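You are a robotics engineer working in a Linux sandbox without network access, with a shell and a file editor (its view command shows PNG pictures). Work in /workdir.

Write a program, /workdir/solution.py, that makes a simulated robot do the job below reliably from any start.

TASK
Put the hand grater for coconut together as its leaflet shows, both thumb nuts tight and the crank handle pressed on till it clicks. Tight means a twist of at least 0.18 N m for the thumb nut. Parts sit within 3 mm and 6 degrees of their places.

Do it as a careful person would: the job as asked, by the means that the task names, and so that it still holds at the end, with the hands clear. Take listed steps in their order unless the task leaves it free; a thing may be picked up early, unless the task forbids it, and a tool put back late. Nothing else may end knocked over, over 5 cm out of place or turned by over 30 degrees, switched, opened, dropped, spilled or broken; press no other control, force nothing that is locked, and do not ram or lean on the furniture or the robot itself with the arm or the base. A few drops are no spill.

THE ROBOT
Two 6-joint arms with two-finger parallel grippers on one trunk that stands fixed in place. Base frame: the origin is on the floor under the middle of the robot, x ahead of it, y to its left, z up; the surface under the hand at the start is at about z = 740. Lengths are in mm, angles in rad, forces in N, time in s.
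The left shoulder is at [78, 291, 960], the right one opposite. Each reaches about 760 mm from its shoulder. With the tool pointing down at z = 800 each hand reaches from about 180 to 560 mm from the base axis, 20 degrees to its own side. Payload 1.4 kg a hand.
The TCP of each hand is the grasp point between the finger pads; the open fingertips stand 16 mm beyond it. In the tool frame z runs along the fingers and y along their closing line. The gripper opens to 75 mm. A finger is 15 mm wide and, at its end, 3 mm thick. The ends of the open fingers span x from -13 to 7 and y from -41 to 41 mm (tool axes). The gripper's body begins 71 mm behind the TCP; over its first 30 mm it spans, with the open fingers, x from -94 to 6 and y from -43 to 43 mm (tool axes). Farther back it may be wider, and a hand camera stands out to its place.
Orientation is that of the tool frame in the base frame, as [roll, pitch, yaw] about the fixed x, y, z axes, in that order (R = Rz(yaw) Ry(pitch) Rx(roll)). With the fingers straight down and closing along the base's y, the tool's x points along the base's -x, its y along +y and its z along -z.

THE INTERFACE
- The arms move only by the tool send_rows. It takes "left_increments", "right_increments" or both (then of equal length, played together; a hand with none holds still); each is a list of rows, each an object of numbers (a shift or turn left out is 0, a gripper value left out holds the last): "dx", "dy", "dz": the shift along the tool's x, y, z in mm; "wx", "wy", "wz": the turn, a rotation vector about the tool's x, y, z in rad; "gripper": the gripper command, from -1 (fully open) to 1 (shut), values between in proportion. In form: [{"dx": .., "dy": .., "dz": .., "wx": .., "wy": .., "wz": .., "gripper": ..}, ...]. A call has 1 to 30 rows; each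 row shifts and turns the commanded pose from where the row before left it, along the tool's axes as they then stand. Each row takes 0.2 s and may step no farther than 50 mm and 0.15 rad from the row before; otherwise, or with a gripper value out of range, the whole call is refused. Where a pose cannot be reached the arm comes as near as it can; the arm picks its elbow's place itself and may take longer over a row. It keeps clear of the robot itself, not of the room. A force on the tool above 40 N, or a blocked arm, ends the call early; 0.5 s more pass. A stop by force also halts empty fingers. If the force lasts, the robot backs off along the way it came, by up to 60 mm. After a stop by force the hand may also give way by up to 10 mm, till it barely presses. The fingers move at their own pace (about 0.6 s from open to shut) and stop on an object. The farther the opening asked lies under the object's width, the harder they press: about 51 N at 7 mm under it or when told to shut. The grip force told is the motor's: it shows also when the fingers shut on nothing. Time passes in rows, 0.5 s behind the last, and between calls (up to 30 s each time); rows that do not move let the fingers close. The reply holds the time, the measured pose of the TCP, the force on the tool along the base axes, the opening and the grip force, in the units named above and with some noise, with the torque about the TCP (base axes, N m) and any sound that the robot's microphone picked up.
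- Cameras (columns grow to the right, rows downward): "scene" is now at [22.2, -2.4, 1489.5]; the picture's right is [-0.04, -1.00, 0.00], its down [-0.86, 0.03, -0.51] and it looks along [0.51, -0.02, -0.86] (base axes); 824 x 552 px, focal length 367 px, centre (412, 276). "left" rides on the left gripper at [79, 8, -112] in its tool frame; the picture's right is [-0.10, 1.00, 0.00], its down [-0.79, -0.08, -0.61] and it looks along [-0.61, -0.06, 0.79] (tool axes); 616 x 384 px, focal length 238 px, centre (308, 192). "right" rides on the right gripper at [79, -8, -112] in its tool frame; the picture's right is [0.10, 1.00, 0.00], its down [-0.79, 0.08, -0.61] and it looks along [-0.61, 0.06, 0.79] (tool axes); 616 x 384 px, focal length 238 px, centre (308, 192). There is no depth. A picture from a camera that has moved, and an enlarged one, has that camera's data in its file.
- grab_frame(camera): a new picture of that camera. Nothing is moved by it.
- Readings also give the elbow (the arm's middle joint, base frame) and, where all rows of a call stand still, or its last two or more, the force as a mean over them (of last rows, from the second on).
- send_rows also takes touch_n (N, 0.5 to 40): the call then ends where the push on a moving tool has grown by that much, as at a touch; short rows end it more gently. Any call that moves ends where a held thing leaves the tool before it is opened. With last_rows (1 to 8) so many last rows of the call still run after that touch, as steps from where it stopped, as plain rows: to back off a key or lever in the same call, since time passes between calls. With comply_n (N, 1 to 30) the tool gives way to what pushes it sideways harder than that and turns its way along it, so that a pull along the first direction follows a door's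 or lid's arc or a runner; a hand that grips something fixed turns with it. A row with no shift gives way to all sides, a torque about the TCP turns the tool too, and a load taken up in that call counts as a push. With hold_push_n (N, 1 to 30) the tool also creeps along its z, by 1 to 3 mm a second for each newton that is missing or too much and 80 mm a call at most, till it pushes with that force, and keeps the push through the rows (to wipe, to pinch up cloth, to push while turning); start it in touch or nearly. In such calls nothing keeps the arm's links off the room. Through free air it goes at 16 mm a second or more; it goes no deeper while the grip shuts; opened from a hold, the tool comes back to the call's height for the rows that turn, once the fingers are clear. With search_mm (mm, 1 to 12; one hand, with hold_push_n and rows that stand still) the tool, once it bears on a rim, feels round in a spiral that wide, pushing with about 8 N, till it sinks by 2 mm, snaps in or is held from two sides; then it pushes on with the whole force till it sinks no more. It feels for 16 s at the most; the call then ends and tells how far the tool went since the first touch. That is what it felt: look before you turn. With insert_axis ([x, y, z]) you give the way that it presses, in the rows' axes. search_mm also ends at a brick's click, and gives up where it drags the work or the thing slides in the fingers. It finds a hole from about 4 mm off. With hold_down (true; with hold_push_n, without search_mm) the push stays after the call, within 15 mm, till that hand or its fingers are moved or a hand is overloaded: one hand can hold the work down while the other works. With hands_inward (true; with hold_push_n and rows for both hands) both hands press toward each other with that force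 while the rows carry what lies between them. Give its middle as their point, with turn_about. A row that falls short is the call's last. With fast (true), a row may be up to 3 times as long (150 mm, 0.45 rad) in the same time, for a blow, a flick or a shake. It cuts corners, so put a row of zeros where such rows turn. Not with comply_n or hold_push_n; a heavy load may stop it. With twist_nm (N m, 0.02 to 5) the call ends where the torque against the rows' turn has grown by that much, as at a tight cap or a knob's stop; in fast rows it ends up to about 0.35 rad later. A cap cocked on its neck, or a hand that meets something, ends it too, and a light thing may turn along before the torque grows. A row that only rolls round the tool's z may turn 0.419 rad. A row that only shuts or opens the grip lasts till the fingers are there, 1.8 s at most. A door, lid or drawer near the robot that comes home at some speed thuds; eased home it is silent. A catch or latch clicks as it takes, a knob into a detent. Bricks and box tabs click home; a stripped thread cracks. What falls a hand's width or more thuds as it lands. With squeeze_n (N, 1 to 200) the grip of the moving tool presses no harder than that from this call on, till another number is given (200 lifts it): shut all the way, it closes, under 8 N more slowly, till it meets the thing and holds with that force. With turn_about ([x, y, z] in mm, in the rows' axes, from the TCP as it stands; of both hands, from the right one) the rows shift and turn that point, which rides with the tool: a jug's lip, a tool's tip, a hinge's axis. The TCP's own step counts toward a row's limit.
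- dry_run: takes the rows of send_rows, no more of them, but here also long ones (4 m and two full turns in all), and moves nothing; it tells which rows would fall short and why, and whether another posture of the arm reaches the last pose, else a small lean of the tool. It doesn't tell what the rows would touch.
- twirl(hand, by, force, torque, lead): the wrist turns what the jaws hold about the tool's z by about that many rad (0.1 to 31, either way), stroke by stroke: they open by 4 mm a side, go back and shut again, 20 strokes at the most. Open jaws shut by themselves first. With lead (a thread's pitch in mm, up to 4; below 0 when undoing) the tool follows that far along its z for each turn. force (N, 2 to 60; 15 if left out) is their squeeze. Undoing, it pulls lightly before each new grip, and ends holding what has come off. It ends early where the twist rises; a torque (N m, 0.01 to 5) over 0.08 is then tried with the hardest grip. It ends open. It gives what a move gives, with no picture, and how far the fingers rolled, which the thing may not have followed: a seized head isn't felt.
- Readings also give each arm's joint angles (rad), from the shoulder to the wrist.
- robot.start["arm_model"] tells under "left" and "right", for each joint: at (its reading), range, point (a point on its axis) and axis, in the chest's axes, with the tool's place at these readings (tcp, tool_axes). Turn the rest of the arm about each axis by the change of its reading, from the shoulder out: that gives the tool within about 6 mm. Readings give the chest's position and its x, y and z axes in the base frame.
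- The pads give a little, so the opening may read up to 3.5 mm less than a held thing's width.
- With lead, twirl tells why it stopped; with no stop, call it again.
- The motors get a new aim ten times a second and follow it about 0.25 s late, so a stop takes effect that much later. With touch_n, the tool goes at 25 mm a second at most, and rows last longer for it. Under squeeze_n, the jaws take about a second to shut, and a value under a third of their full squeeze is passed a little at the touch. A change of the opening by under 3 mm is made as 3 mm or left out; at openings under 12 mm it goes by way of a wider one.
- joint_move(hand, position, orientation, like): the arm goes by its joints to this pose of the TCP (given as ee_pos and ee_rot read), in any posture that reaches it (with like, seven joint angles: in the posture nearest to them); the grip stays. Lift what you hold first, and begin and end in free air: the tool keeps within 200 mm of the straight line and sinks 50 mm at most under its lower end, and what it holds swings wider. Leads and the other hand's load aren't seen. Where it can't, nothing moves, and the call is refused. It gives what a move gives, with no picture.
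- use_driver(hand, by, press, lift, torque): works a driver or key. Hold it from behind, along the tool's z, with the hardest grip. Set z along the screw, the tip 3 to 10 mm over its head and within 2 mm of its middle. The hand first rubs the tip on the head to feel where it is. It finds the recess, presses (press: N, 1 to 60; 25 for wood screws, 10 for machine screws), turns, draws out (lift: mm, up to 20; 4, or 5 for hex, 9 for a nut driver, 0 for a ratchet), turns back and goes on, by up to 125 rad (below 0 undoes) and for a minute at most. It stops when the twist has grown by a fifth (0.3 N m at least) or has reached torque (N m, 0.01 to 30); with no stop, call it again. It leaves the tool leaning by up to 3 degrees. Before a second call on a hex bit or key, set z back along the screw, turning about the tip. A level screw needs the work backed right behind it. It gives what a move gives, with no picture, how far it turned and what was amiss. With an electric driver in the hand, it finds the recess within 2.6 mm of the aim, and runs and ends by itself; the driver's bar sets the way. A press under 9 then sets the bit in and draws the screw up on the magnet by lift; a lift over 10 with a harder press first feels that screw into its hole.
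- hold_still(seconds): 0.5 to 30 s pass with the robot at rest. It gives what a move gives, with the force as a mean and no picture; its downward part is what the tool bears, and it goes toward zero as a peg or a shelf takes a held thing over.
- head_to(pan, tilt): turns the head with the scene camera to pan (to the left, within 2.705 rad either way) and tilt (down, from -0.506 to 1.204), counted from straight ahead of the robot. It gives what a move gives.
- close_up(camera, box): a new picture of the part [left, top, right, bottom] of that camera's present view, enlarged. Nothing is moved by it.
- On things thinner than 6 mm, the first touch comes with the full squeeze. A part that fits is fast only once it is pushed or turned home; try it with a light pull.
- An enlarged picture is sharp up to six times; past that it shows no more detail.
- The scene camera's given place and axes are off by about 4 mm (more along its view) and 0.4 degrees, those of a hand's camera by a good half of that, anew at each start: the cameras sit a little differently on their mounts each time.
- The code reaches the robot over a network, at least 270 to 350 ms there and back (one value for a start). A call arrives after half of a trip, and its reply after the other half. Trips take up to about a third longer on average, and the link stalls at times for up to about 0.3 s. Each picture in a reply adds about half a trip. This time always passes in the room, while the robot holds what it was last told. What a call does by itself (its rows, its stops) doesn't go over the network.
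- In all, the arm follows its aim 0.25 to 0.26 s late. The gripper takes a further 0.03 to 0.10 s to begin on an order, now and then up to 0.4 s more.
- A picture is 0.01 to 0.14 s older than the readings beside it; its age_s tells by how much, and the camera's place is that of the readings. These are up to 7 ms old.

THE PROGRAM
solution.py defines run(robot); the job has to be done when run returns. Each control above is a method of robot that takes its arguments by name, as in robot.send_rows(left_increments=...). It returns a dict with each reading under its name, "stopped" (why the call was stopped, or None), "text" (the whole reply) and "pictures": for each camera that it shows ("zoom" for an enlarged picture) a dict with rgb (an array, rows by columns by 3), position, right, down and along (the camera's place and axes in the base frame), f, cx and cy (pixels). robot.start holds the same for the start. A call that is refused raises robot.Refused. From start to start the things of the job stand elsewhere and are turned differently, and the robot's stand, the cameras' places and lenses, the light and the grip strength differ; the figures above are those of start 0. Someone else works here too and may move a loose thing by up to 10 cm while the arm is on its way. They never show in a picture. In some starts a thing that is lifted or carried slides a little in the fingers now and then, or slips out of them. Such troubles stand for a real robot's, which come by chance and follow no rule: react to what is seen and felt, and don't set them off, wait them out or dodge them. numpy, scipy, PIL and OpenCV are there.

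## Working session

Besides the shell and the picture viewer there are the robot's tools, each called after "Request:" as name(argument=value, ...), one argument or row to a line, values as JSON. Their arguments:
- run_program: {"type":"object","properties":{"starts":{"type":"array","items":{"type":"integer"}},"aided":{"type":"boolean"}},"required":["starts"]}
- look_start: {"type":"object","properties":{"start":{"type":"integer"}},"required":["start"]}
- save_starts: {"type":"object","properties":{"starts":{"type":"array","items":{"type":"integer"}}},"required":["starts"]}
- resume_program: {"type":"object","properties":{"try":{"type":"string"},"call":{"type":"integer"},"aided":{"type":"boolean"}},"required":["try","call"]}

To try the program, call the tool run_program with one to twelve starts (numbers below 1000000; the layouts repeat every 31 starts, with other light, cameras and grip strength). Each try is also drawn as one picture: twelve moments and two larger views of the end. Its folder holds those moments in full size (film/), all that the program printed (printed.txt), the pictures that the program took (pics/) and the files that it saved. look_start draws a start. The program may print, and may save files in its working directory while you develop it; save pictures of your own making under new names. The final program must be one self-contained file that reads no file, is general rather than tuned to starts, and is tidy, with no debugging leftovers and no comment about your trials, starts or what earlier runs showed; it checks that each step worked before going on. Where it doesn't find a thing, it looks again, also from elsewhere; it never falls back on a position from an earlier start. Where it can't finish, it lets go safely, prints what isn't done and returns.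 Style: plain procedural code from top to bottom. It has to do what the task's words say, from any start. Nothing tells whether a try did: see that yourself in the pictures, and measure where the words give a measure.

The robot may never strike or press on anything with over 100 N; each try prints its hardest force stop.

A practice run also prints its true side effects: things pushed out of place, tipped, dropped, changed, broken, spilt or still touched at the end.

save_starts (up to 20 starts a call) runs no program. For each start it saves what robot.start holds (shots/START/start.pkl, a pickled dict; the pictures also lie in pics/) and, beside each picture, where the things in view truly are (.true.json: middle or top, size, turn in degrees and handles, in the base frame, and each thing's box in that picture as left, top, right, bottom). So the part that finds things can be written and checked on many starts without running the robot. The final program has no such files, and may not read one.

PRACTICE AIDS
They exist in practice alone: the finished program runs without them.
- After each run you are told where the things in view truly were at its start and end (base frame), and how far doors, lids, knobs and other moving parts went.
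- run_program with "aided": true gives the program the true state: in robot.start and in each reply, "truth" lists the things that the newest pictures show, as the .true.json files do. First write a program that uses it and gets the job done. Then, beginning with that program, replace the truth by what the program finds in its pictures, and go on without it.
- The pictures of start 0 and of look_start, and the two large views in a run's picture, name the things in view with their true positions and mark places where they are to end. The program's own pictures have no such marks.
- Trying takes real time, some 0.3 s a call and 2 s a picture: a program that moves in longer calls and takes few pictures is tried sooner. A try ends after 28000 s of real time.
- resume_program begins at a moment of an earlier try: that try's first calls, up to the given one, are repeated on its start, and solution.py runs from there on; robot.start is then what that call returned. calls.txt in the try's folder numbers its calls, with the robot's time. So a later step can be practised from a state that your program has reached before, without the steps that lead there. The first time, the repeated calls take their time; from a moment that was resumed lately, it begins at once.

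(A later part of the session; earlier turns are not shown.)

```bash
cd /workdir; cat src/m3_arms.py src/m4_vision.py
```

```text
# ---------------------------------------------------------------- the arms

ARM_BASE = {'left': pose((60, 300, 960)), 'right': pose((60, -300, 960))}
UPPER_ARM, FOREARM, WRIST, CROOK = 264., 252.3, 73.8, .2402
TCP = np.array([44., 0., 166.6])
JOINT_LOW = np.array([-2.58, -1.536, CROOK, -1.536, -1.536, -2.059])
JOINT_HIGH = np.array([2.58, 2.059, 3.054, 1.536, 1.536, 2.059])
STIFFNESS = np.array([80., 80., 80., 10., 10., 10.]) * 1000


def chain(q):
    """The tool's pose over the arm's base."""
    return (pose(w=(0, 0, q[0])) @ pose((20, 0, 0), (0, q[1], 0)) @ pose((0, 0, UPPER_ARM), (0, q[2] - CROOK, 0))
            @ pose((0, 0, FOREARM), (0, q[3] + CROOK, 0)) @ pose((0, 0, WRIST), (q[4], 0, 0))
            @ pose(w=(0, 0, q[5])) @ pose(TCP))


def joints(T):
    """The joint angles for a tool pose, or a stack of them, over the arm's base. Out of reach, the elbow overstretches."""
    W, x, z = apply(T, -TCP), T[..., :3, 0], T[..., :3, 2]
    turn = np.arctan2(W[..., 1], W[..., 0])
    c, s = np.cos(turn), np.sin(turn)
    lean = np.arctan2(z[..., 0] * c + z[..., 1] * s, z[..., 2]) % (2 * np.pi)
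    r, h = np.hypot(W[..., 0], W[..., 1]) - 20 - WRIST * np.sin(lean), W[..., 2] - WRIST * np.cos(lean)
    k = (r * r + h * h - UPPER_ARM ** 2 - FOREARM ** 2) / (2 * UPPER_ARM * FOREARM)
    bend = np.arccos(np.clip(k, -1, 1))
    shoulder = np.arctan2(r, h) - np.arctan2(FOREARM * np.sin(bend), UPPER_ARM + FOREARM * np.cos(bend))
    ex = np.stack([np.cos(lean) * c, np.cos(lean) * s, -np.sin(lean)], -1)
    return np.stack([turn, shoulder, bend + CROOK - np.sqrt(2 * np.maximum(k - 1, 0)), lean - shoulder - bend - CROOK,
                     np.arcsin(np.clip(z[..., 0] * s - z[..., 1] * c, -1, 1)),
                     np.arctan2(np.sum(x * np.cross(z, ex), -1), np.sum(x * ex, -1))], -1)


def wind_up(T, push):
    """How far the joints give when the tool, at a pose or a stack of poses over the arm's base, pushes with a force."""
    slopes = np.stack([joints(T @ twist(d)) - joints(T) for d in np.eye(6) * 1e-6], -2) / 1e-6
    force = np.einsum('...ji,...j->...i', T[..., :3, :3], push)
    return np.einsum('...ij,...j->...i', np.linalg.pinv(slopes)[..., :3], force) / STIFFNESS


def finger_solids(opening):
    solids = [box(-97, 12, -46, 46, -90, -61)]
    for s in (1, -1):
        rings = [[(x, s * (opening / 2 + y), z) for x, y in ((6, 0), (6, thick), (back, thick), (back, 0))]
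                 for z, back, thick in ((16, -8, 3), (0, -19, 5), (-15, -33, 9), (-33, -50, 17), (-53, -94, 24), (-63, -94, 24))]
        solids += [loft(pair) for pair in zip(rings, rings[1:])]
    return solids


@lru_cache(None)
def gripper_shape(opening):
    """The fingers, the motor, and the camera on its rod."""
    return shape(finger_solids(opening) + [box(-98, -8, -34, 34, -215, -90), box(-8, 66, -17, 17, -134, -106),
                                           box(66, 109, -29, 29, -139, -96)], step=6.)


# ---------------------------------------------------------------- what is known, as one Kalman filter
#
# For each hand: steady errors of its joints, passing errors of its joints, a shift of its base and a shift
# of its camera. For each part: a shift from its noted pose, which is told on the table, the frame or a hand.

SLOT = {name: slice(a, a + n) for name, a, n in
        [(hand, 24 * i, 24) for i, hand in enumerate(HANDS)] + [(name, 48 + 6 * i, 6) for i, name in enumerate(NAMES)]}
PASSING = np.array([.25, .3, .3, .4, .45, .6]) * DEG


def read_pose(reply, hand):
    return pose(reply[hand + '_ee_pos'], Rotation.from_euler('xyz', reply[hand + '_ee_rot']).as_rotvec())


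def camera_pose(picture):
    u, _, v = np.linalg.svd(np.c_[picture['right'], picture['down'], picture['along']])
    return axes(*(u @ v).T, picture['position'])


def begin(robot):
    start = robot.start
    now.robot, now.reply, now.heard = robot, start, ''
    now.parts, now.unsure, now.lost, now.towing, now.pan_is_home = {}, {}, set(), 0, False
    now.grip, now.picked_at, now.bare_sag, now.way_back, now.failed = {}, {}, {}, {}, []
    now.ground = np.full(CELLS, TABLE)
    now.x = np.zeros(SLOT[NAMES[-1]].stop)
    now.P = np.zeros((len(now.x), len(now.x)))
    now.read = {hand: read_pose(start, hand) for hand in HANDS}
    now.mount = {hand: inv(now.read[hand]) @ camera_pose(start['pictures'][hand]) for hand in HANDS}
    now.lens = {hand: Bag(f=p['f'], centre=np.array([p['cx'], p['cy']])) for hand, p in start['pictures'].items()}
    now.seen_at = {hand: read_joints(hand) for hand in HANDS}
    now.order, now.sag = dict(now.seen_at), {hand: Bag(by=np.zeros(6), at=np.zeros(6)) for hand in HANDS}
    for hand in HANDS:
        now.P[SLOT[hand], SLOT[hand]] = np.diag(np.r_[[2.5 * DEG] * 6, PASSING, [25] * 3, [DEG] * 3, [2] * 3, [.3 * DEG] * 3] ** 2)
        H = slope(lambda: tool(hand), [hand])
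        absorb(H, np.diag([1 / 12 ** 2] * 3 + [0] * 3), np.zeros(6))


def read_joints(hand):
    return joints(inv(ARM_BASE[hand]) @ now.read[hand])


def arm_errors(hand):
    k = now.x[SLOT[hand]]
    return ARM_BASE[hand] @ twist(k[12:18]), k[:6] + k[6:12]


def tool(hand):
    """Where the tool truly is."""
    base, errors = arm_errors(hand)
    return base @ chain(read_joints(hand) + errors)


def mount(hand):
    return now.mount[hand] @ twist(now.x[SLOT[hand]][18:])


def camera(hand):
    return tool(hand) @ mount(hand)


def least_bend(hand, turn):
    """An arm near its full stretch is unsteady. The shift of its base counts toward the stretch."""
    x, y = now.x[SLOT[hand]][12:14]
    return CROOK + 2 * np.arccos((505 - np.maximum(x * np.cos(turn) + y * np.sin(turn), -6)) / (UPPER_ARM + FOREARM))


def joint_room(hand, T, push=None):
    """How far the joints stay from their limits (rad) at a true tool pose, or at each of a stack of them."""
    base, errors = arm_errors(hand)
    true = joints(inv(base) @ T) + (0 if push is None else wind_up(inv(base) @ T, push))
    room = np.minimum(true - errors - JOINT_LOW, JOINT_HIGH - true + errors)
    room[..., 2] = np.minimum(room[..., 2], (true[..., 2] - least_bend(hand, true[..., 0])) / 2 + .04)
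    return room.min(-1)


def where(name):
    """The pose of a part, a tool or the table."""
    if name == 'table':
        return np.eye(4)
    return tool(name) if name in HANDS else where(now.parts[name].on) @ relative(name)


def relative(name):
    return now.parts[name].pose @ twist(now.x[SLOT[name]])


def spread(mm, rad):
    """The doubt in a pose, as a covariance, from its spread along and about the axes."""
    return np.diag(np.r_[np.broadcast_to(mm, 3), np.broadcast_to(rad, 3)] ** 2)


def seen_from(T, doubt):
    """A doubt in the axes of the pose T."""
    back = inv(T)
    change = np.kron(np.eye(2), back[:3, :3])
    change[:3, 3:] = np.cross(back[:3, 3], back[:3, :3].T).T
    return change @ doubt @ change.T


def flat_spread(T, mm, rad):
    """The doubt in the pose T of a thing that may have slid and turned on a level face."""
    return seen_from(shifted(T, -T[:3, 3]), spread((mm, mm, .15), (.002, .002, rad)))


def grip_spread(T, mm, rad):
    """The doubt in the pose T, in a tool's axes, of a thing that may have slid and turned between the pads."""
    return seen_from(T, spread((mm, .1 + mm / 8, mm), (rad / 4, rad, rad / 4)))


def note(name, on, T, doubt):
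    """Note a part anew at the pose T on its carrier, with that much doubt in its own axes."""
    now.parts[name] = Bag(on=on, pose=T, shape=SHAPES[kind_of(name)])
    k = SLOT[name]
    now.x[k] = now.P[k] = now.P[:, k] = 0
    now.P[k, k] = doubt


def doubt_more(name, doubt):
    now.P[SLOT[name], SLOT[name]] += doubt


def slope(pose_now, names):
    """How a pose changes, in its own axes, with the filter's numbers for these hands and parts."""
    H, back = np.zeros((6, len(now.x))), inv(pose_now())
    for name in set(names) & set(SLOT):
        for i in range(SLOT[name].start, SLOT[name].stop):
            now.x[i] += 1e-6
            D = back @ pose_now() / 1e-6
            now.x[i] -= 1e-6
            H[:, i] = D[0, 3], D[1, 3], D[2, 3], D[2, 1], D[0, 2], D[1, 0]
    return H


def absorb(H, weight, pull):
    """Take in a measure of a pose, given by its information matrix and vector."""
    gain = now.P @ H.T @ inv(np.eye(6) + weight @ H @ now.P @ H.T)
    now.x += gain @ pull
    now.P -= gain @ weight @ H @ now.P
    now.P = (now.P + now.P.T) / 2


def fade(hand):
    """The passing errors of the joints change as the arm moves."""
    q = read_joints(hand)
    moved = norm(q - now.seen_at[hand])
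    keep = np.exp(-moved / 1.2 - .1 * min(1, moved / .03))
    k = slice(SLOT[hand].start + 6, SLOT[hand].start + 12)
    now.x[k] *= keep
    now.P[k] *= keep
    now.P[:, k] *= keep
    now.P[k, k] += np.diag(PASSING ** 2) * (1 - keep ** 2)
    now.seen_at[hand] = q


# ---------------------------------------------------------------- measuring a part in a picture

FINEST = dict(nut=1.7, pusher=1.4)  # pixels a mm at which knurled and rounded edges still look plain


def project(view, P):
    return P[..., :2] / np.maximum(P[..., 2:], 1) * view.f + view.centre


def paint_maps(rgb):
    """For each paint, the pixels that may show it."""
    r, g, b = np.moveaxis(np.log(cv2.GaussianBlur(rgb.astype(np.float32), (0, 0), .9) + 6), 2, 0)
    rosy, warm, light = r + b - 2 * g, r - b, (r + g + b) / 3
    plain = np.abs(rosy) < .26
    red, brass = (rosy > .22) & (r - g > .35), (rosy < -.24) & (warm > .75)
    black = np.where(light < 3.6, ~red & ~brass, (warm < .42) & plain & (light < 4.45))
    return np.array([red, brass, black, (warm < .42) & plain & (light > 3.7), (warm > .26) & plain & (light > 3.3)])


def as_view(hand, picture):
    """A picture made ready for measuring: log brightness, log colour, and the gripper that hides part of it."""
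    fade(hand)
    g = np.log(cv2.GaussianBlur(picture['rgb'].astype(np.float32), (0, 0), .7) + 18)
    return Bag(hand=hand, rgb=picture['rgb'], f=picture['f'], centre=np.array([picture['cx'], picture['cy']]) - .5,
               image=np.dstack([g.mean(2), 1.6 * (g[..., 0] - g[..., 1]), 1.2 * (g[..., 2] - g[..., 1])]), edges=None,
               paints=paint_maps(picture['rgb']), joints=read_joints(hand),
               gripper=(finger_solids(now.reply[hand + '_gripper_width']), inv(mount(hand)), 1.5))


def shrunk(view, scale):
    if scale >= 1:
        return view
    rgb = cv2.resize(view.rgb, None, fx=scale, fy=scale, interpolation=cv2.INTER_AREA)
    return as_view(view.hand, dict(rgb=rgb, f=view.f * scale, cx=(view.centre[0] + .5) * scale, cy=(view.centre[1] + .5) * scale))


def pixels(maps, layer, u):
    u = np.round(u).astype(int)
    return maps[layer, u[..., 1].clip(0, maps.shape[1] - 1), u[..., 0].clip(0, maps.shape[2] - 1)]


def edge_maps(view):
    """For eight directions, how clear an edge runs across that direction at each pixel."""
    if view.edges is None:
        gx, gy = [cv2.Sobel(view.image, cv2.CV_32F, a, 1 - a) / 4 for a in (1, 0)]
        xx, xy, yy = np.sum(gx * gx, 2), np.sum(gx * gy, 2), np.sum(gy * gy, 2)
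        g = [np.sqrt(np.maximum(xx * c * c + 2 * xy * c * s + yy * s * s, 0))
             for c, s in np.float32([(np.cos(a), np.sin(a)) for a in np.arange(8) * np.pi / 8])]
        g = [np.maximum(g[k] - 1.5 * g[k - 4], 0) for k in range(8)]
        view.edges = np.array([cv2.GaussianBlur(cv2.dilate(e / (e + .1), np.ones((2, 2))), (0, 0), 1.1) for e in g])
    return view.edges


def edge_points(view, body, T, covers, spacing=4.):
    """The edges of a body at T (camera axes) that show: points in its axes, pixels and outward normals."""
    eye = inv(T)[:3, 3]
    f1, f2 = np.sum((eye - body.p) * body.n1, 1) > 0, np.sum((eye - body.p) * body.n2, 1) > 0
    i = np.flatnonzero((f1 != f2) | (body.sharp & f1))
    sight = unit(eye - body.p[i])
    corner, out = unit(body.n1[i] + body.n2[i]), unit(np.cross(body.t[i], sight))
    out *= np.where(np.sum(out * corner, 1) < 0, -1, 1)[:, None]
    rim = (f1 != f2)[i] & ~body.hollow[i]
    P = body.p[i] + body.bevel[i, None] * (
        np.where(rim[:, None], out, corner) - corner / np.maximum(np.sum(corner * body.n1[i], 1), .3)[:, None])
    C = apply(T, P)
    u = project(view, C)
    run = (project(view, C + .1 * body.t[i] @ T[:3, :3].T) - u) * 10
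    good = ((C[:, 2] > 20) & (u > 3).all(1) & (u < np.array(view.rgb.shape[1::-1]) - 4).all(1)
            & (np.abs(np.sum(sight * body.t[i], 1)) < .97))
    length = norm(run, axis=1) * body.length[i] * good
    k = np.flatnonzero(np.diff(np.floor(np.cumsum(length) / max(spacing, length.sum() / 900)), prepend=0) > 0)
    k = k[~hidden(body.solids, body.p[i[k]], eye, -.15)]
    for solids, S, margin in covers:
        k = k[~hidden(solids, apply(inv(S), C[k]), inv(S)[:3, 3], margin)]
    n = unit(run[k, ::-1] * (1, -1))
    n *= np.where(np.sum(n * (project(view, C[k] + .1 * out[k] @ T[:3, :3].T) - u[k]), 1) < 0, -1, 1)[:, None]
    g = np.c_[n, -np.sum(n * C[k, :2], 1) / C[k, 2]] * (view.f / C[k, 2:]) @ T[:3, :3]
    return Bag(P=P[k], u=u[k], n=n, rim=rim[k], paint=body.paint[i[k]], slope=np.c_[g, np.cross(P[k], g)])


def edges_near(view, points, reach):
    """Offsets and strengths of the clearest edges along each point's normal."""
    steps = np.arange(-reach - 2, reach + 3)[None, :, None] * points.n[:, None] + points.u[:, None]
    along = points.n[:, None, ::-1] * (1, -1)
    line = sum(cv2.remap(view.image, np.float32(steps + k * along), None, cv2.INTER_LINEAR, borderMode=cv2.BORDER_REPLICATE)
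               for k in range(-2, 3)) / 5
    g = norm(line[:, 2:] - line[:, :-2], axis=2)
    # An edge's strength is a ratio of brightness, but its place is where the plain brightness is steepest.
    steep = g * np.exp((line[:, 2:, 0] + line[:, :-2, 0]) / 2)
    a, b, c = steep[:, :-2], steep[:, 1:-1], steep[:, 2:]
    peak = np.where((b > a) & (b >= c), g[:, 1:-1], 0)
    offset = np.arange(-reach, reach + 1) + np.clip(.5 * (a - c) / np.minimum(a - 2 * b + c, -1e-6), -.5, .5)
    best = np.argsort(-peak, 1)[:, :4]
    peak = np.take_along_axis(peak, best, 1)
    return np.take_along_axis(offset, best, 1), peak ** 2 / (peak ** 2 + .06 ** 2)


def edge_score(view, u, n):
    """How well sets of pixels u lie on edges that have the normals n."""
    return pixels(edge_maps(view), np.round(np.arctan2(n[:, 1], n[:, 0]) * 8 / np.pi).astype(int) % 8, u).mean(-1)


def refine(view, body, T, expected, doubt, covers):
    """Draw the body from T onto the picture's edges. It is expected at a pose with that covariance."""
    for reach, blur in ((7, 2.4), (4, 1.2), (3, .8)):
        points = edge_points(view, body, T, covers)
        if len(points.u) < 12:
            return None
        offset, strength = edges_near(view, points, reach)
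        J, prior, d = points.slope, untwist(inv(T) @ expected), np.zeros(6)
        for width in blur * np.linspace(1.6, 1, 5):
            w = strength * np.exp(-.5 * ((offset - (J @ d)[:, None]) / width) ** 2)
            w /= w.sum(1, keepdims=True) + .15
            weight, pull = .3 / width ** 2 * (J.T * w.sum(1)) @ J, .3 / width ** 2 * J.T @ (w * offset).sum(1)
            d = prior + doubt @ np.linalg.solve(np.eye(6) + weight @ doubt, pull - weight @ prior)
        T = T @ twist(d)
    # Neighbouring points share the model's faults, so many of them tell no more than a few.
    trust = min(1, 70 / len(w)) / (1 + (.25 * view.f / np.median(apply(T, points.P)[:, 2])) ** 2)
    weight, pull = trust * weight, trust * (pull - weight @ d + weight @ untwist(inv(expected) @ T))
    strained = np.linalg.solve(np.eye(6) + weight @ doubt, pull)
    quality, surprise = w.sum(1).mean(), np.sqrt(strained @ doubt @ strained)
    painted = pixels(view.paints, points.paint, points.u - (2 + view.f / 250) * points.n).mean()
    return Bag(T=T, view=view, points=points, weight=weight, pull=pull, count=len(w), quality=quality, surprise=surprise,
               good=quality > .58 and painted > (.08 if quality > .76 else .25) and surprise < 5.5, painted=painted)


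def match(view, body, expected, doubt, covers):
    """Find a body near its expected pose: a coarse search over the ways in which it is most in doubt, then refine."""
    points = edge_points(view, body, expected, covers)
    if len(points.u) < 12:
        return None
    root = np.linalg.cholesky(doubt)
    _, pace, ways = np.linalg.svd(points.slope @ root / np.sqrt(len(points.u)), full_matrices=False)
    starts = [np.zeros(6)]
    if pace[0] > 1:
        step = 1.3
        while np.prod(2 * np.floor(3 * pace / step) + 1) > 9000:
            step *= 1.1
        z = np.stack(np.meshgrid(*[np.arange(-k, k + 1) * step / s for s, k in zip(pace, np.floor(3 * pace / step))]), -1)
        z = z.reshape(-1, 6)
        z = z[norm(z, axis=1) < 3.6]
        shifts = z @ ways @ root.T
        few = slice(None, None, 1 + len(points.u) // 160)
        moved = np.einsum('kij,nj->kni', Rotation.from_rotvec(shifts[:, 3:]).as_matrix(), points.P[few]) + shifts[:, None, :3]
        score = edge_score(view, project(view, apply(expected, moved)), points.n[few]) * (1 - .01 * np.sum(z * z, 1))
        starts = []
        while len(starts) < 3 and score.max() > 0:
            best = score.argmax()
            starts.append(shifts[best])
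            score[(norm((z - z[best]) * pace, axis=1) < 2.5 * step) | (score < .75 * score[best])] = 0
    fits = [refine(view, body, expected @ twist(d), expected, doubt, covers) for d in starts]
    return max(filter(None, fits), key=lambda fit: fit.quality - .004 * fit.surprise ** 2, default=None)


def covers_in(view, name=None):
    """What may hide a part: the gripper and the other parts."""
    back = inv(camera(view.hand))
    return [view.gripper] + [(part.shape.solids, back @ where(n), .3) for n, part in now.parts.items() if n != name]


def measure(view, name, leeway=()):
    """Measure a part in a view and, if it is found there, take the measure in.

    Where it does not fit well, it may have shifted: each of the doubts in leeway is then tried in turn.
    """
    hand, part = view.hand, now.parts[name]

    def in_camera():
        return inv(camera(hand)) @ where(name)

    expected = in_camera()
    corners = apply(expected, part.shape.corners)
    u = project(view, corners)
    if corners[:, 2].max() < 30 or (u.max(0) < 0).any() or (u.min(0) > view.rgb.shape[1::-1]).any():
        return None
    view = shrunk(view, FINEST.get(kind_of(name), np.inf) * norm(expected[:3, 3]) / view.f)
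    H, covers = slope(in_camera, [hand, name, part.on]), covers_in(view, name)
    if np.sqrt(np.diag(H @ now.P @ H.T)[:3].sum()) > .4 * np.ptp(part.shape.corners, axis=0).max():
        return None
    slack = spread(.25, .35 / np.ptp(part.shape.corners, axis=0).max())
    fit, added = None, 0
    for more in (0, *leeway):
        if fit and fit.good and fit.quality > .68:
            break
        new = match(view, part.shape, expected, H @ now.P @ H.T + slack + more, covers)
        if new and (not fit or (new.good, new.quality) > (fit.good, fit.quality + .04)):
            fit, added = new, more
    if fit and fit.good:
        doubt_more(name, added)
        loosen = inv(np.eye(6) + fit.weight @ slack)
        absorb(H, loosen @ fit.weight, loosen @ fit.pull)
    return fit
```

```bash
cd /workdir; cat src/m5_motion.py src/m6_plan.py
```

```text
# ---------------------------------------------------------------- keeping clear

CELL, CORNER, CELLS = 10., np.array([0., -900.]), (100, 180)
CELL_MIDDLES = np.dstack([*(CORNER[:, None, None] + CELL * (np.indices(CELLS) + .5)), np.full(CELLS, TABLE)])
PLATFORM = box(-200, 165, -455, 455, 798, 863)


def cell_of(P):
    index = np.clip((P[..., :2] - CORNER) // CELL, 0, np.array(CELLS) - 1).astype(int)
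    return index[..., 0], index[..., 1]


def other(hand):
    return HANDS[1 - HANDS.index(hand)]


def held_by(hand):
    return next((name for name, part in now.parts.items() if part.on == hand), None)


def obstacles(skip=()):
    """The parts that stand about, as shapes with their poses."""
    return [(part.shape, where(name)) for name, part in now.parts.items() if name not in skip and part.on not in HANDS]


def off_platform(P):
    return (P @ PLATFORM.normals.T - PLATFORM.offsets).max(-1)


def room_over_clutter(P):
    """How far points stay over the table, the other things on it and the robot's own platform."""
    return min((P[:, 2] - now.ground[cell_of(P)]).min(), off_platform(P).min())


def room_for(body, T, things, far=25.):
    """How much room, up to far, a body at T has to the things and to what lies below."""
    P = apply(T, body.dots)
    room, low, high = min(far, room_over_clutter(P)), P.min(0) - far, P.max(0) + far
    for thing, S in things:
        Q = apply(S, thing.dots)
        Q = Q[((Q > low) & (Q < high)).all(1)]
        if len(Q) and room > 0:
            room = min(room, clearance(body.solids, apply(inv(T), Q), room).min(),
                       clearance(thing.solids, apply(inv(S), P), room).min())
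    return room


def hand_room(T, opening, things):
    return room_for(gripper_shape(round(opening / 2) * 2), T, things)


# ---------------------------------------------------------------- moving
#
# The program keeps the joint angles that each arm was last ordered to. The joints are springs, so an order
# beyond a touch gives a known push. They also stick, so a fine move ends with a small shake that dies away.

SHAKE = np.outer([0, 1.35, -1.15, .95, -.75, .55, -.35, .15, 0], [.6, 1, -1, 1, 1, 1]) * DEG


def call(name, **args):
    try:
        reply = getattr(now.robot, name)(**args)
    except now.robot.Refused as why:
        raise Trouble(f'{name} was refused: {why}')
    if 'left_ee_pos' in reply:
        now.reply, now.read = reply, {hand: read_pose(reply, hand) for hand in HANDS}
        now.heard += str(reply.get('heard', ''))
    return reply


def opening_of(hand):
    return now.reply[hand + '_gripper_width']


def grip_value(opening):
    return float(np.clip(1 - opening / 37.6, -1, 1))


def as_row(T):
    return dict(zip(('dx', 'dy', 'dz', 'wx', 'wy', 'wz'), map(float, untwist(T))))


def order_for(hand, T, push=None):
    """The order that brings the tool truly to T, where it pushes with that force."""
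    base, errors = arm_errors(hand)
    T = inv(base) @ T
    return joints(T) - errors - now.sag[hand].by + (0 if push is None else wind_up(T, push))


def paced(orders, step=40., turn=.13):
    """Evenly paced orders along a line of them, without its first."""
    poses = [chain(q) for q in orders]
    cost = np.cumsum([0] + [max(d / step, a / turn) + 1e-9 for d, a in map(gap, poses, poses[1:])])
    marks = np.linspace(0, cost[-1], int(cost[-1]) + 2)[1:]
    return list(np.transpose([np.interp(marks, cost, column) for column in np.transpose(orders)]))


def straight(hand, order, step):
    """Orders that take the tool from the last order to a new one on a straight line."""
    A, B = chain(now.order[hand]), chain(order)
    way = untwist(inv(A) @ B)
    return paced([now.order[hand]] + [joints(A @ twist(way * s)) for s in (.25, .5, .75)] + [order], step)


def play(hand, orders, opening=None, ends_by=None, grip_row=0, **options):
    """Send a row for each order, or more for a long step. Tells whether that was ended by the kind of stop that is expected."""
    orders = [now.order[hand]] + [np.clip(q, JOINT_LOW + .008, JOINT_HIGH - .008) for q in orders]
    orders = [q for pair in zip(orders, orders[1:]) for q in paced(pair, 48., .145)]
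    for first in range(0, len(orders), 30):
        line = [now.order[hand]] + orders[first:first + 30]
        rows = [as_row(inv(chain(a)) @ chain(b)) for a, b in zip(line, line[1:])]
        if opening is not None and 0 <= grip_row - first < 30:
            rows[grip_row - first]['gripper'] = grip_value(opening)
        reply = call('send_rows', **{hand + '_increments': rows}, **options)
        now.order[hand] = line[-1]
        if reply['stopped'] or 'out of reach' in reply['text']:
            now.order[hand] = read_joints(hand)
            if ends_by and ends_by in (reply['stopped'] or ''):
                return True
            raise Trouble(f"the {hand} arm stopped: {reply['stopped'] or 'out of reach'}")
    return False


def slide(hand, T, push=None, step=25.):
    play(hand, straight(hand, order_for(hand, T, push), step))


def ease(hand, T, push=None, step=25., shake=1.):
    """Go straight to a true pose and shake the joints' friction out there."""
    order = order_for(hand, T, push)
    play(hand, straight(hand, order, step)[:-1] + list(order + SHAKE * shake))


def ease_in_air(hand, T, step=25.):
    """As ease, where nothing is touched: what the joints then lack of their order is their sag."""
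    ease(hand, T, step=step)
    sag, order = now.sag[hand], now.order[hand]
    sag.by = sag.by + (read_joints(hand) - order - sag.by) * min(1, .5 + 1.5 * norm(order - sag.at))
    sag.at = order


def set_grip(hand, opening, **options):
    call('send_rows', **{hand + '_increments': [{'gripper': grip_value(opening)}]}, **options)
    if opening == 0 or abs(opening_of(hand) - opening) > 3:
        call('hold_still', seconds=.5)


def within_reach(hand, T):
    """True joint angles that come near a pose and stay off their limits."""
    base, errors = arm_errors(hand)
    true = joints(inv(base) @ T)
    true[2] = max(true[2], least_bend(hand, true[0]))
    return np.clip(true, JOINT_LOW + np.maximum(errors, 0) + .03, JOINT_HIGH + np.minimum(errors, 0) - .03)


def route(hand, goal, opening):
    """Legs of true poses from here to the goal that keep clear of everything: direct, or over the top."""
    base, things, load, start = arm_errors(hand)[0], obstacles(), held_by(hand), tool(hand)

    def room(T):
        free = hand_room(T, opening, things)
        return min(free, room_for(now.parts[load].shape, T @ relative(load), things)) if load else free

    def legs_by(*stops):
        stops = [joints(inv(base) @ start), *stops, joints(inv(base) @ goal)]
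        return [[base @ chain(q) for q in np.linspace(a, b, int(np.abs(b - a).max() / .04) + 2)]
                for a, b in zip(stops, stops[1:]) if np.abs(b - a).max() > 1e-3]

    def over(T, height, inward):
        return within_reach(hand, shifted(T, UP * (height - T[2, 3]) + unit((base[:3, 3] - T[:3, 3]) * (1, 1, 0)) * inward))

    def spare(legs, widening):
        """The room to spare along a way. What is asked for widens with the distance from its ends."""
        return (room(T) - min(20, *[free - 2 + widening * norm(T[:3, 3] - p) for p, free in ends]) for leg in legs for T in leg)

    ends, top = [(T[:3, 3], room(T)) for T in (start, goal)], max(start[2, 3], goal[2, 3])
    ways = [legs_by()] + [legs_by(over(start, top + h, inward), over(goal, top + h, inward))
                          for h in (0, 30, 60, 100, 150, 200) for inward in (0, 35, 70, 150)]
    for widening, legs in product((.15, .04), ways):
        if all(mm >= 0 for mm in spare(legs, widening)):
            return legs
    legs = max(ways, key=lambda legs: min(spare(legs, .04)))
    if min(spare(legs, .04)) < -6:
        raise Trouble(f'no free way for the {hand} hand')
    return legs


def travel(hand, goal, opening=None):
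    """Take the hand to a true pose along a free way, and open it meanwhile if told."""
    orders = [now.order[hand]]
    for leg in route(hand, goal, max(opening or 0, opening_of(hand))):
        orders += paced([orders[-1]] + [order_for(hand, T) for T in leg[1:]])
        orders.append(orders[-1])
    now.way_back.pop(hand, None)
    play(hand, orders[1:] or orders, opening, grip_row=0 if (opening or 0) > opening_of(hand) else max(len(orders) - 5, len(orders) // 2 - 1))


def approach(hand, T, opening=None):
    """Travel to a pose from which the hand goes on in a straight line, and to which it comes back after a trouble."""
    travel(hand, T, opening)
    now.way_back[hand] = T


def hover(hand, T, opening=None):
    """Take the hand to a place well over a pose, if there is one; from there it sees whether anything has moved."""
    high = arm_errors(hand)[0] @ chain(within_reach(hand, shifted(T, UP * 70)))
    if high[2, 3] > T[2, 3] + 25 and hand_room(high, opening or opening_of(hand), obstacles()) > 20:
        travel(hand, high, opening)
        return True
    return False


# ---------------------------------------------------------------- looking

def photo(hand, P=None):
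    """A view from a hand camera, enlarged round the points P if they leave room for that."""
    if P is not None:
        wide = now.lens[hand]
        size = wide.centre * 2
        u = project(wide, apply(inv(camera(hand)), P))
        low, high = np.clip(u.min(0) - 18, 0, size), np.clip(u.max(0) + 18, 0, size * (1, .78))
        half = size / 2 * max(.33, ((high - low) / size).max())
        if half[0] < .4 * size[0]:
            middle = np.clip((low + high) / 2, half, size - half)
            box_px = [int(v) for v in np.r_[middle - half, middle + half]]
            return as_view(hand, call('close_up', camera=hand, box=box_px)['pictures']['zoom'])
    return as_view(hand, call('grab_frame', camera=hand)['pictures'][hand])


def leeway(name):
    """How a part may have shifted unnoticed."""
    on = now.parts[name].on
    if on == 'table':
        return [flat_spread(where(name), 4, .06)]
    if on in HANDS:
        return [grip_spread(relative(name), 1.5, .04), grip_spread(relative(name), 5, .15)]
    return [spread((2.5, 2.5, .7), (.025, .01, .03)) if name == 'pan' else spread(2.5, .03)]


def fitted(name):
    return bool(now.fits.get(name) and now.fits[name].good)


def was_seen(name):
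    """Whether the last look found a part. The hopper, once it is over the frame, hides it and stands for it."""
    return fitted(name) or name == 'frame' and fitted('hopper') and now.parts['hopper'].on != 'table'


def look(hand, *names, at=None):
    """Measure the named parts, and the others in view with them. Tells whether all named ones were found."""
    if at is None and names:
        at = np.concatenate([apply(where(n), now.parts[n].shape.corners) for n in names])
    view = photo(hand, at)
    order = sorted(now.parts, key=lambda n: (n != 'frame', -np.ptp(now.parts[n].shape.corners, axis=0).prod()))
    if held_by(hand):
        doubt_more(held_by(hand), grip_spread(relative(held_by(hand)), .15, .004))
    now.fits = {n: measure(view, n, leeway(n) if n in names else ()) for n in order if now.parts[n].on != other(hand)}
    now.view = view
    return all(map(was_seen, names))


def must_see(hand, *names, at=None):
    if not look(hand, *names, at=at):
        now.lost |= {n for n in names if not was_seen(n)}
        raise Trouble(f"the {hand} camera does not find the {' and '.join(now.lost)}")
# ---------------------------------------------------------------- choosing hands and grips

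def grips_at(point, closing, width, opening, tilts=range(-60, 61, 10), down=(0, 0, -1), cost=0., beyond=0., aside=2., fits=True, slack=10.):
    """Grips that close on a point of a part along a line, either way round, tilted about that line.

    A grip that does not fit is only good for moving the part about on the table. To let go, the fingers open by slack.
    """
    found = []
    for y in (np.array(closing, float), -np.array(closing, float)):
        for tilt in tilts:
            z = rot(y * tilt * DEG) @ down
            found.append(Bag(T=axes(np.cross(y, z), y, z, point) @ pose((aside, 0, -beyond)), width=width, opening=opening,
                             cost=cost + (tilt / 60) ** 2, fits=fits, loose=width + slack))
    return found


def spins(axis, step):
    return [pose(w=np.array(axis) * a * DEG) for a in range(0, 360, step)]


def spun(grips, turns):
    return [Bag(**{**vars(grip), 'T': S @ grip.T}) for S in turns for grip in grips]


HALF_TURNS = spins(UP, 180)
GRIPS = dict(
    pan=spun(sum([grips_at((x, 63.7, 29), (0, 1, 0), 2.6, 16, tilts=range(-40, 41, 10), cost=abs(x) / 80, slack=30)
                  for x in (0, 22, -22)]
                 + [grips_at((46.7, y, 27), (1, 0, 0), 2.6, 16, cost=.5, slack=16) for y in (0, 46, -46)], []), HALF_TURNS),
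    block=spun(grips_at((0, 14, 33), (1, 0, 0), 23, 42)
               + grips_at((0, 12, 11), (1, 0, 0), 23, 42, (-50, -40, -20, 0, 20, 40, 50), UP, 2., fits=False)
               + grips_at((-10, 0, 24), (0, 1, 0), 40, 56, (-130, -110, -90, -70, -50, -40, 40, 50, 90), cost=1., beyond=8, fits=False)
               + grips_at((-10, 0, 14), (0, 1, 0), 40, 56, (-50, -40, 40, 50), UP, 2., 8, fits=False)
               + sum([grips_at((-6, y, 22), UP, 44, 60, range(-40, 41, 20), (1, 0, 0), 1., 4, fits=False) for y in (13, -13)], [])
               + grips_at((0, 12, 24), (1, 0, 0), 23, 42, (-110, -90, -70, 70, 90, 110), fits=False), HALF_TURNS)
    + grips_at((0, 0, 26), (0, 1, 0), 40, 58, cost=1., aside=5.5, fits=False),
    roller=spun(grips_at((2, 0, 0), (0, 1, 0), 46, 70, tilts=range(-45, 46, 15)), spins((1, 0, 0), 15)),
    hopper=grips_at((0, 0, 36), (0, 1, 0), 56, 75) + grips_at((0, 0, 36), (1, 0, 0), 66, 75, cost=.3),
    nut=spun(grips_at((0, 0, 21), (0, 1, 0), 26, 42, tilts=range(-45, 46, 15)), spins(UP, 15)[:12])
    + spun(grips_at((0, 0, 21), (0, 1, 0), 26, 40, range(-130, 131, 10), cost=1., beyond=10, aside=1., fits=False),
           [pose(w=UP * turn * DEG) for turn in (0, 15, -15)])
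    + spun(grips_at((0, 0, 13.8), UP, 27.6, 42, [0], (1, 0, 0), 2., 10, 1., False), spins(UP, 15))
    + spun(grips_at((0, 0, 5), (0, 1, 0), 15.6, 32, (-50, -40, -20, 0, 20, 40, 50), UP, 1., 13, 1., False), spins(UP, 30)[:6]),
    crank=sum([grips_at((21.7, 0, -28), (1, 0, 0), 6.6, 26, range(-40, 41, 10), (0, s, 0), beyond=8)
               + grips_at((50, 0, -55), (0, 0, 1), 20.4, 40, range(-45, 46, 15), (0, s, 0), 1., 10, fits=False) for s in (1, -1)], []),
    pusher=spun(grips_at((0, 0, 73), (0, 1, 0), 30, 54, tilts=range(-60, 61, 15)), spins(UP, 15)[:12])
    + spun(grips_at((0, 0, 73), (0, 1, 0), 30, 54, (-85, 85), fits=False), spins(UP, 90)[:2]),
    frame=spun(sum([grips_at((60, y, 112), (1, 0, 0), 16, 36) for y in (-50, 50)], []), HALF_TURNS))
AHEAD = 45.


def backed(T, d):
    return T @ pose((0, 0, -d))


def pick_poses(T):
    """The poses that a pick with the tool at T goes through."""
    return [T, backed(T, AHEAD / 2), backed(T, AHEAD), shifted(T, UP * 35)]


def strain(hand, stacks, push=None):
    """A cost for how near the joints come to their limits in these poses; endless if too near."""
    room = np.min([joint_room(hand, T, push) for T in stacks], 0)
    return np.where(room > .04, 1.5 * np.exp(-np.abs(room) / .12), np.inf)


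def crowding(poses, opening, things):
    """A cost for how near the gripper comes to things in these poses; endless if too near."""
    least = np.inf
    for T in poses:
        least = min(least, hand_room(T, opening, things))
        if least < 1.5:
            return np.inf
    return 1.5 * np.exp(-least / 3)


def put_poses(goal, grip):
    T = goal.T @ grip.T
    return [T, shifted(T, goal.above / 2), backed(T, 30)]


def over_table(T, grip):
    """Whether the gripper stays over the table when it takes a part at T with that grip."""
    return apply(T @ grip.T, gripper_shape(grip.opening).corners)[:, 2].min() > TABLE + 2.5


def take_costs(hand, take):
    """What it costs in strain and lean to pick with the tool at each of a stack of poses."""
    corners = apply(take, np.array([(x, s * y, z) for s in (1, -1) for x, y, z in (
        (109., 29, -96), (109, 29, -139), (-98, 34, -215), (-97, 46, -61), (12, 46, -61))]))
    room = np.minimum(corners[..., 2] - TABLE, off_platform(corners)).min(-1)
    return np.where(room < 2, np.inf, strain(hand, pick_poses(take)) + 1 + take[..., 2, 2] + 2 * np.exp(-np.abs(room) / 12))


def put_costs(grips, goals, hands):
    """What it costs in strain and lean to put a part down: for each hand, goal and grip."""
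    put = np.array([goal.T for goal in goals])[:, None] @ np.array([grip.T for grip in grips])
    above = np.array([goal.above for goal in goals])[:, None]
    costs = np.array([strain(hand, [put, shifted(put, above), backed(put, 30)]) for hand in hands])
    if goals[0].push:
        costs += [strain(hand, [put], -unit(above) * goals[0].push) for hand in hands]
    own = [grip.cost if grip.fits or goals[0].on == 'table' else np.inf for grip in grips]
    return costs + 1 + put[..., 2, 2] + own + np.array([[goal.cost] for goal in goals])


def choose(name, goals, start=None, patience=300):
    """The best hand, grip and goal to take a part from its pose, or from start, to one of the goals, or None."""
    hands, grips, things, best = HANDS, GRIPS[kind_of(name)], obstacles([name]), None
    at_start, checks, holder = {}, 0, now.parts[name].on
    if not goals:
        return None
    if holder in HANDS and start is None:
        hands, grips, at_start = [holder], [Bag(**{**vars(now.grip[holder]), 'T': inv(relative(name))})], {0: 0}
    start = where(name) if start is None else start
    take = start @ np.array([grip.T for grip in grips])
    costs = put_costs(grips, goals, hands) + (0 if at_start else np.array([take_costs(hand, take) for hand in hands])[:, None])
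    for hand, T in now.failed:
        if hand in hands:
            costs[hands.index(hand)] += [.8 * (gap(T, S) @ np.array([1, 100]) < 50) for S in take]
    for index in np.argsort(costs, axis=None):
        h, k, g = np.unravel_index(index, costs.shape)
        if costs[h, k, g] >= (best.cost - .15 if best else np.inf) or checks > patience:
            break
        if g not in at_start:
            at_start[g] = crowding(pick_poses(take[g])[:3], grips[g].opening, things + [(now.parts[name].shape, start)])
        cost = costs[h, k, g] + at_start[g]
        if cost < (best.cost if best else np.inf):
            checks += 1
            cost += crowding(put_poses(goals[k], grips[g]), grips[g].loose, things)
            if cost < (best.cost if best else np.inf):
                best = Bag(hand=hands[h], grip=grips[g], goal=goals[k], cost=cost)
    return best


def goal_on(on, T, above, cost=0., push=0.):
    """A place for a part on the frame or the table, and where it is brought first, in that carrier's axes."""
    S = where(on)
    return Bag(on=on, pose=T, T=S @ T, above=S[:3, :3] @ above, way=-unit(np.array(above, float)), far=norm(above),
               cost=cost, push=push)


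def footprint(body, T, grow=0):
    """The cells under a body at T."""
    cells = np.zeros(CELLS, np.uint8)
    corners = (apply(T, body.corners)[:, 1::-1] - CORNER[::-1]) / CELL - .5
    cv2.fillConvexPoly(cells, cv2.convexHull(np.int32(corners * 16)), 1, shift=4)
    return cv2.dilate(cells, np.ones((2 * grow + 1,) * 2)) > 0


def elbow_room(things, keep_clear):
    """For each cell, how far off the table's edge, the clutter, the things and the cells to keep clear are."""
    free = (now.ground <= TABLE) & ~np.any([footprint(*thing) for thing in things] + [~now.table | keep_clear], 0)
    return cv2.distanceTransform(np.uint8(free), cv2.DIST_L2, 5) * CELL


def lies_as(name):
    """The way of lying that is nearest to how a part lies, or lay before it was picked up."""
    on = now.parts[name].on
    T = now.picked_at[on] @ relative(name) if on in HANDS else where(name)
    return max(OUTLINES[kind_of(name)], key=lambda sort: rot(sort.rest)[2] @ T[2, :3])


def spots(name, keep_clear=False, sort=None):
    """Places on the table for a part, off the cells to keep clear."""
    body, sort, found = now.parts[name].shape, sort or lies_as(name), []
    room = elbow_room(obstacles([name]), keep_clear)
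    start, middle = resting(kind_of(name), sort), apply(where(name), sort.core) * (1, 1, 0)
    places = np.stack(np.meshgrid(np.arange(200, 700, 20), np.arange(-700, 701, 20), [0]), -1).reshape(-1, 3)
    places = places[(room[cell_of(places)] > 20) & (np.hypot(places[:, 0] - 60, np.abs(places[:, 1]) - 300) < 560)]
    for turn in spins(UP, 20):
        least = room[cell_of(apply(turn @ start, body.dots[::3]) + places[:, None])].min(1)
        found += [goal_on('table', shifted(turn @ start, p), UP * 30, 4 * np.exp(-free / 20) + norm(p - middle) / 500)
                  for p, free in zip(places, least) if free > 0]
    return found


def set_down_plan(name, places):
    """The best plan to set a part down on one of the cheapest places, or a few others, at which it has room."""
    places, things = sorted(places, key=lambda place: place.cost), obstacles([name])
    return choose(name, [place for place in places[:150] + places[150::1 + len(places) // 150]
                         if room_for(now.parts[name].shape, shifted(place.T, UP * 12), things, 10.) > 7])


def relay(name, goals, sort=None):
    """A plan that sets a part down where it can be taken anew for one of the goals, or None."""
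    grips, things = GRIPS[kind_of(name)], obstacles([name])
    G, places = np.array([grip.T for grip in grips]), goals and spots(name, sort=sort)
    if not places:
        return None
    S, costs = min(places, key=lambda place: place.cost).T, put_costs(grips, goals, HANDS)
    ends = np.full((len(HANDS), len(grips)), np.inf)
    for h, g in zip(*np.nonzero(np.isfinite(costs.min(1)) & [over_table(S, grip) for grip in grips])):
        for k in np.argsort(costs[h, :, g])[:12 if goals[0].on == 'table' else 3]:
            if ends[h, g] == np.inf > costs[h, k, g]:
                ends[h, g] = costs[h, k, g] + crowding(put_poses(goals[k], grips[g]), grips[g].loose, things)
    useful = np.argsort(ends.min(0))[:24]
    take = np.array([place.T for place in places])[:, None] @ G[useful]
    again = np.min([take_costs(hand, take) + ends[h, useful] for h, hand in enumerate(HANDS)], (0, 2))
    for place, cost in zip(places, again):
        place.cost += cost
    places = [place for place in places if place.cost < np.inf]
    for _ in range(12):
        plan = set_down_plan(name, places)
        if not plan or choose(name, goals, start=plan.goal.T):
            return plan
        places = [place for place in places if gap(place.T, plan.goal.T) @ np.array([1, 80]) > 60]
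    return None


def turn_up(name):
    """A plan that lays a tipped part down so that it can be set upright from there, or else tips over one that is upside down."""
    first, *tipped = OUTLINES[kind_of(name)]
    upright = sorted(spots(name, sort=first), key=lambda place: place.cost)[:2000:23]
    plan = next(filter(None, (relay(name, upright, sort) for sort in tipped[:2])), None)
    leaning = Bag(core=first.core, rest=np.array([0, 112, 0]) * DEG)
    return plan or where(name)[2, 2] < -.9 and set_down_plan(name, spots(name, sort=leaning))
```

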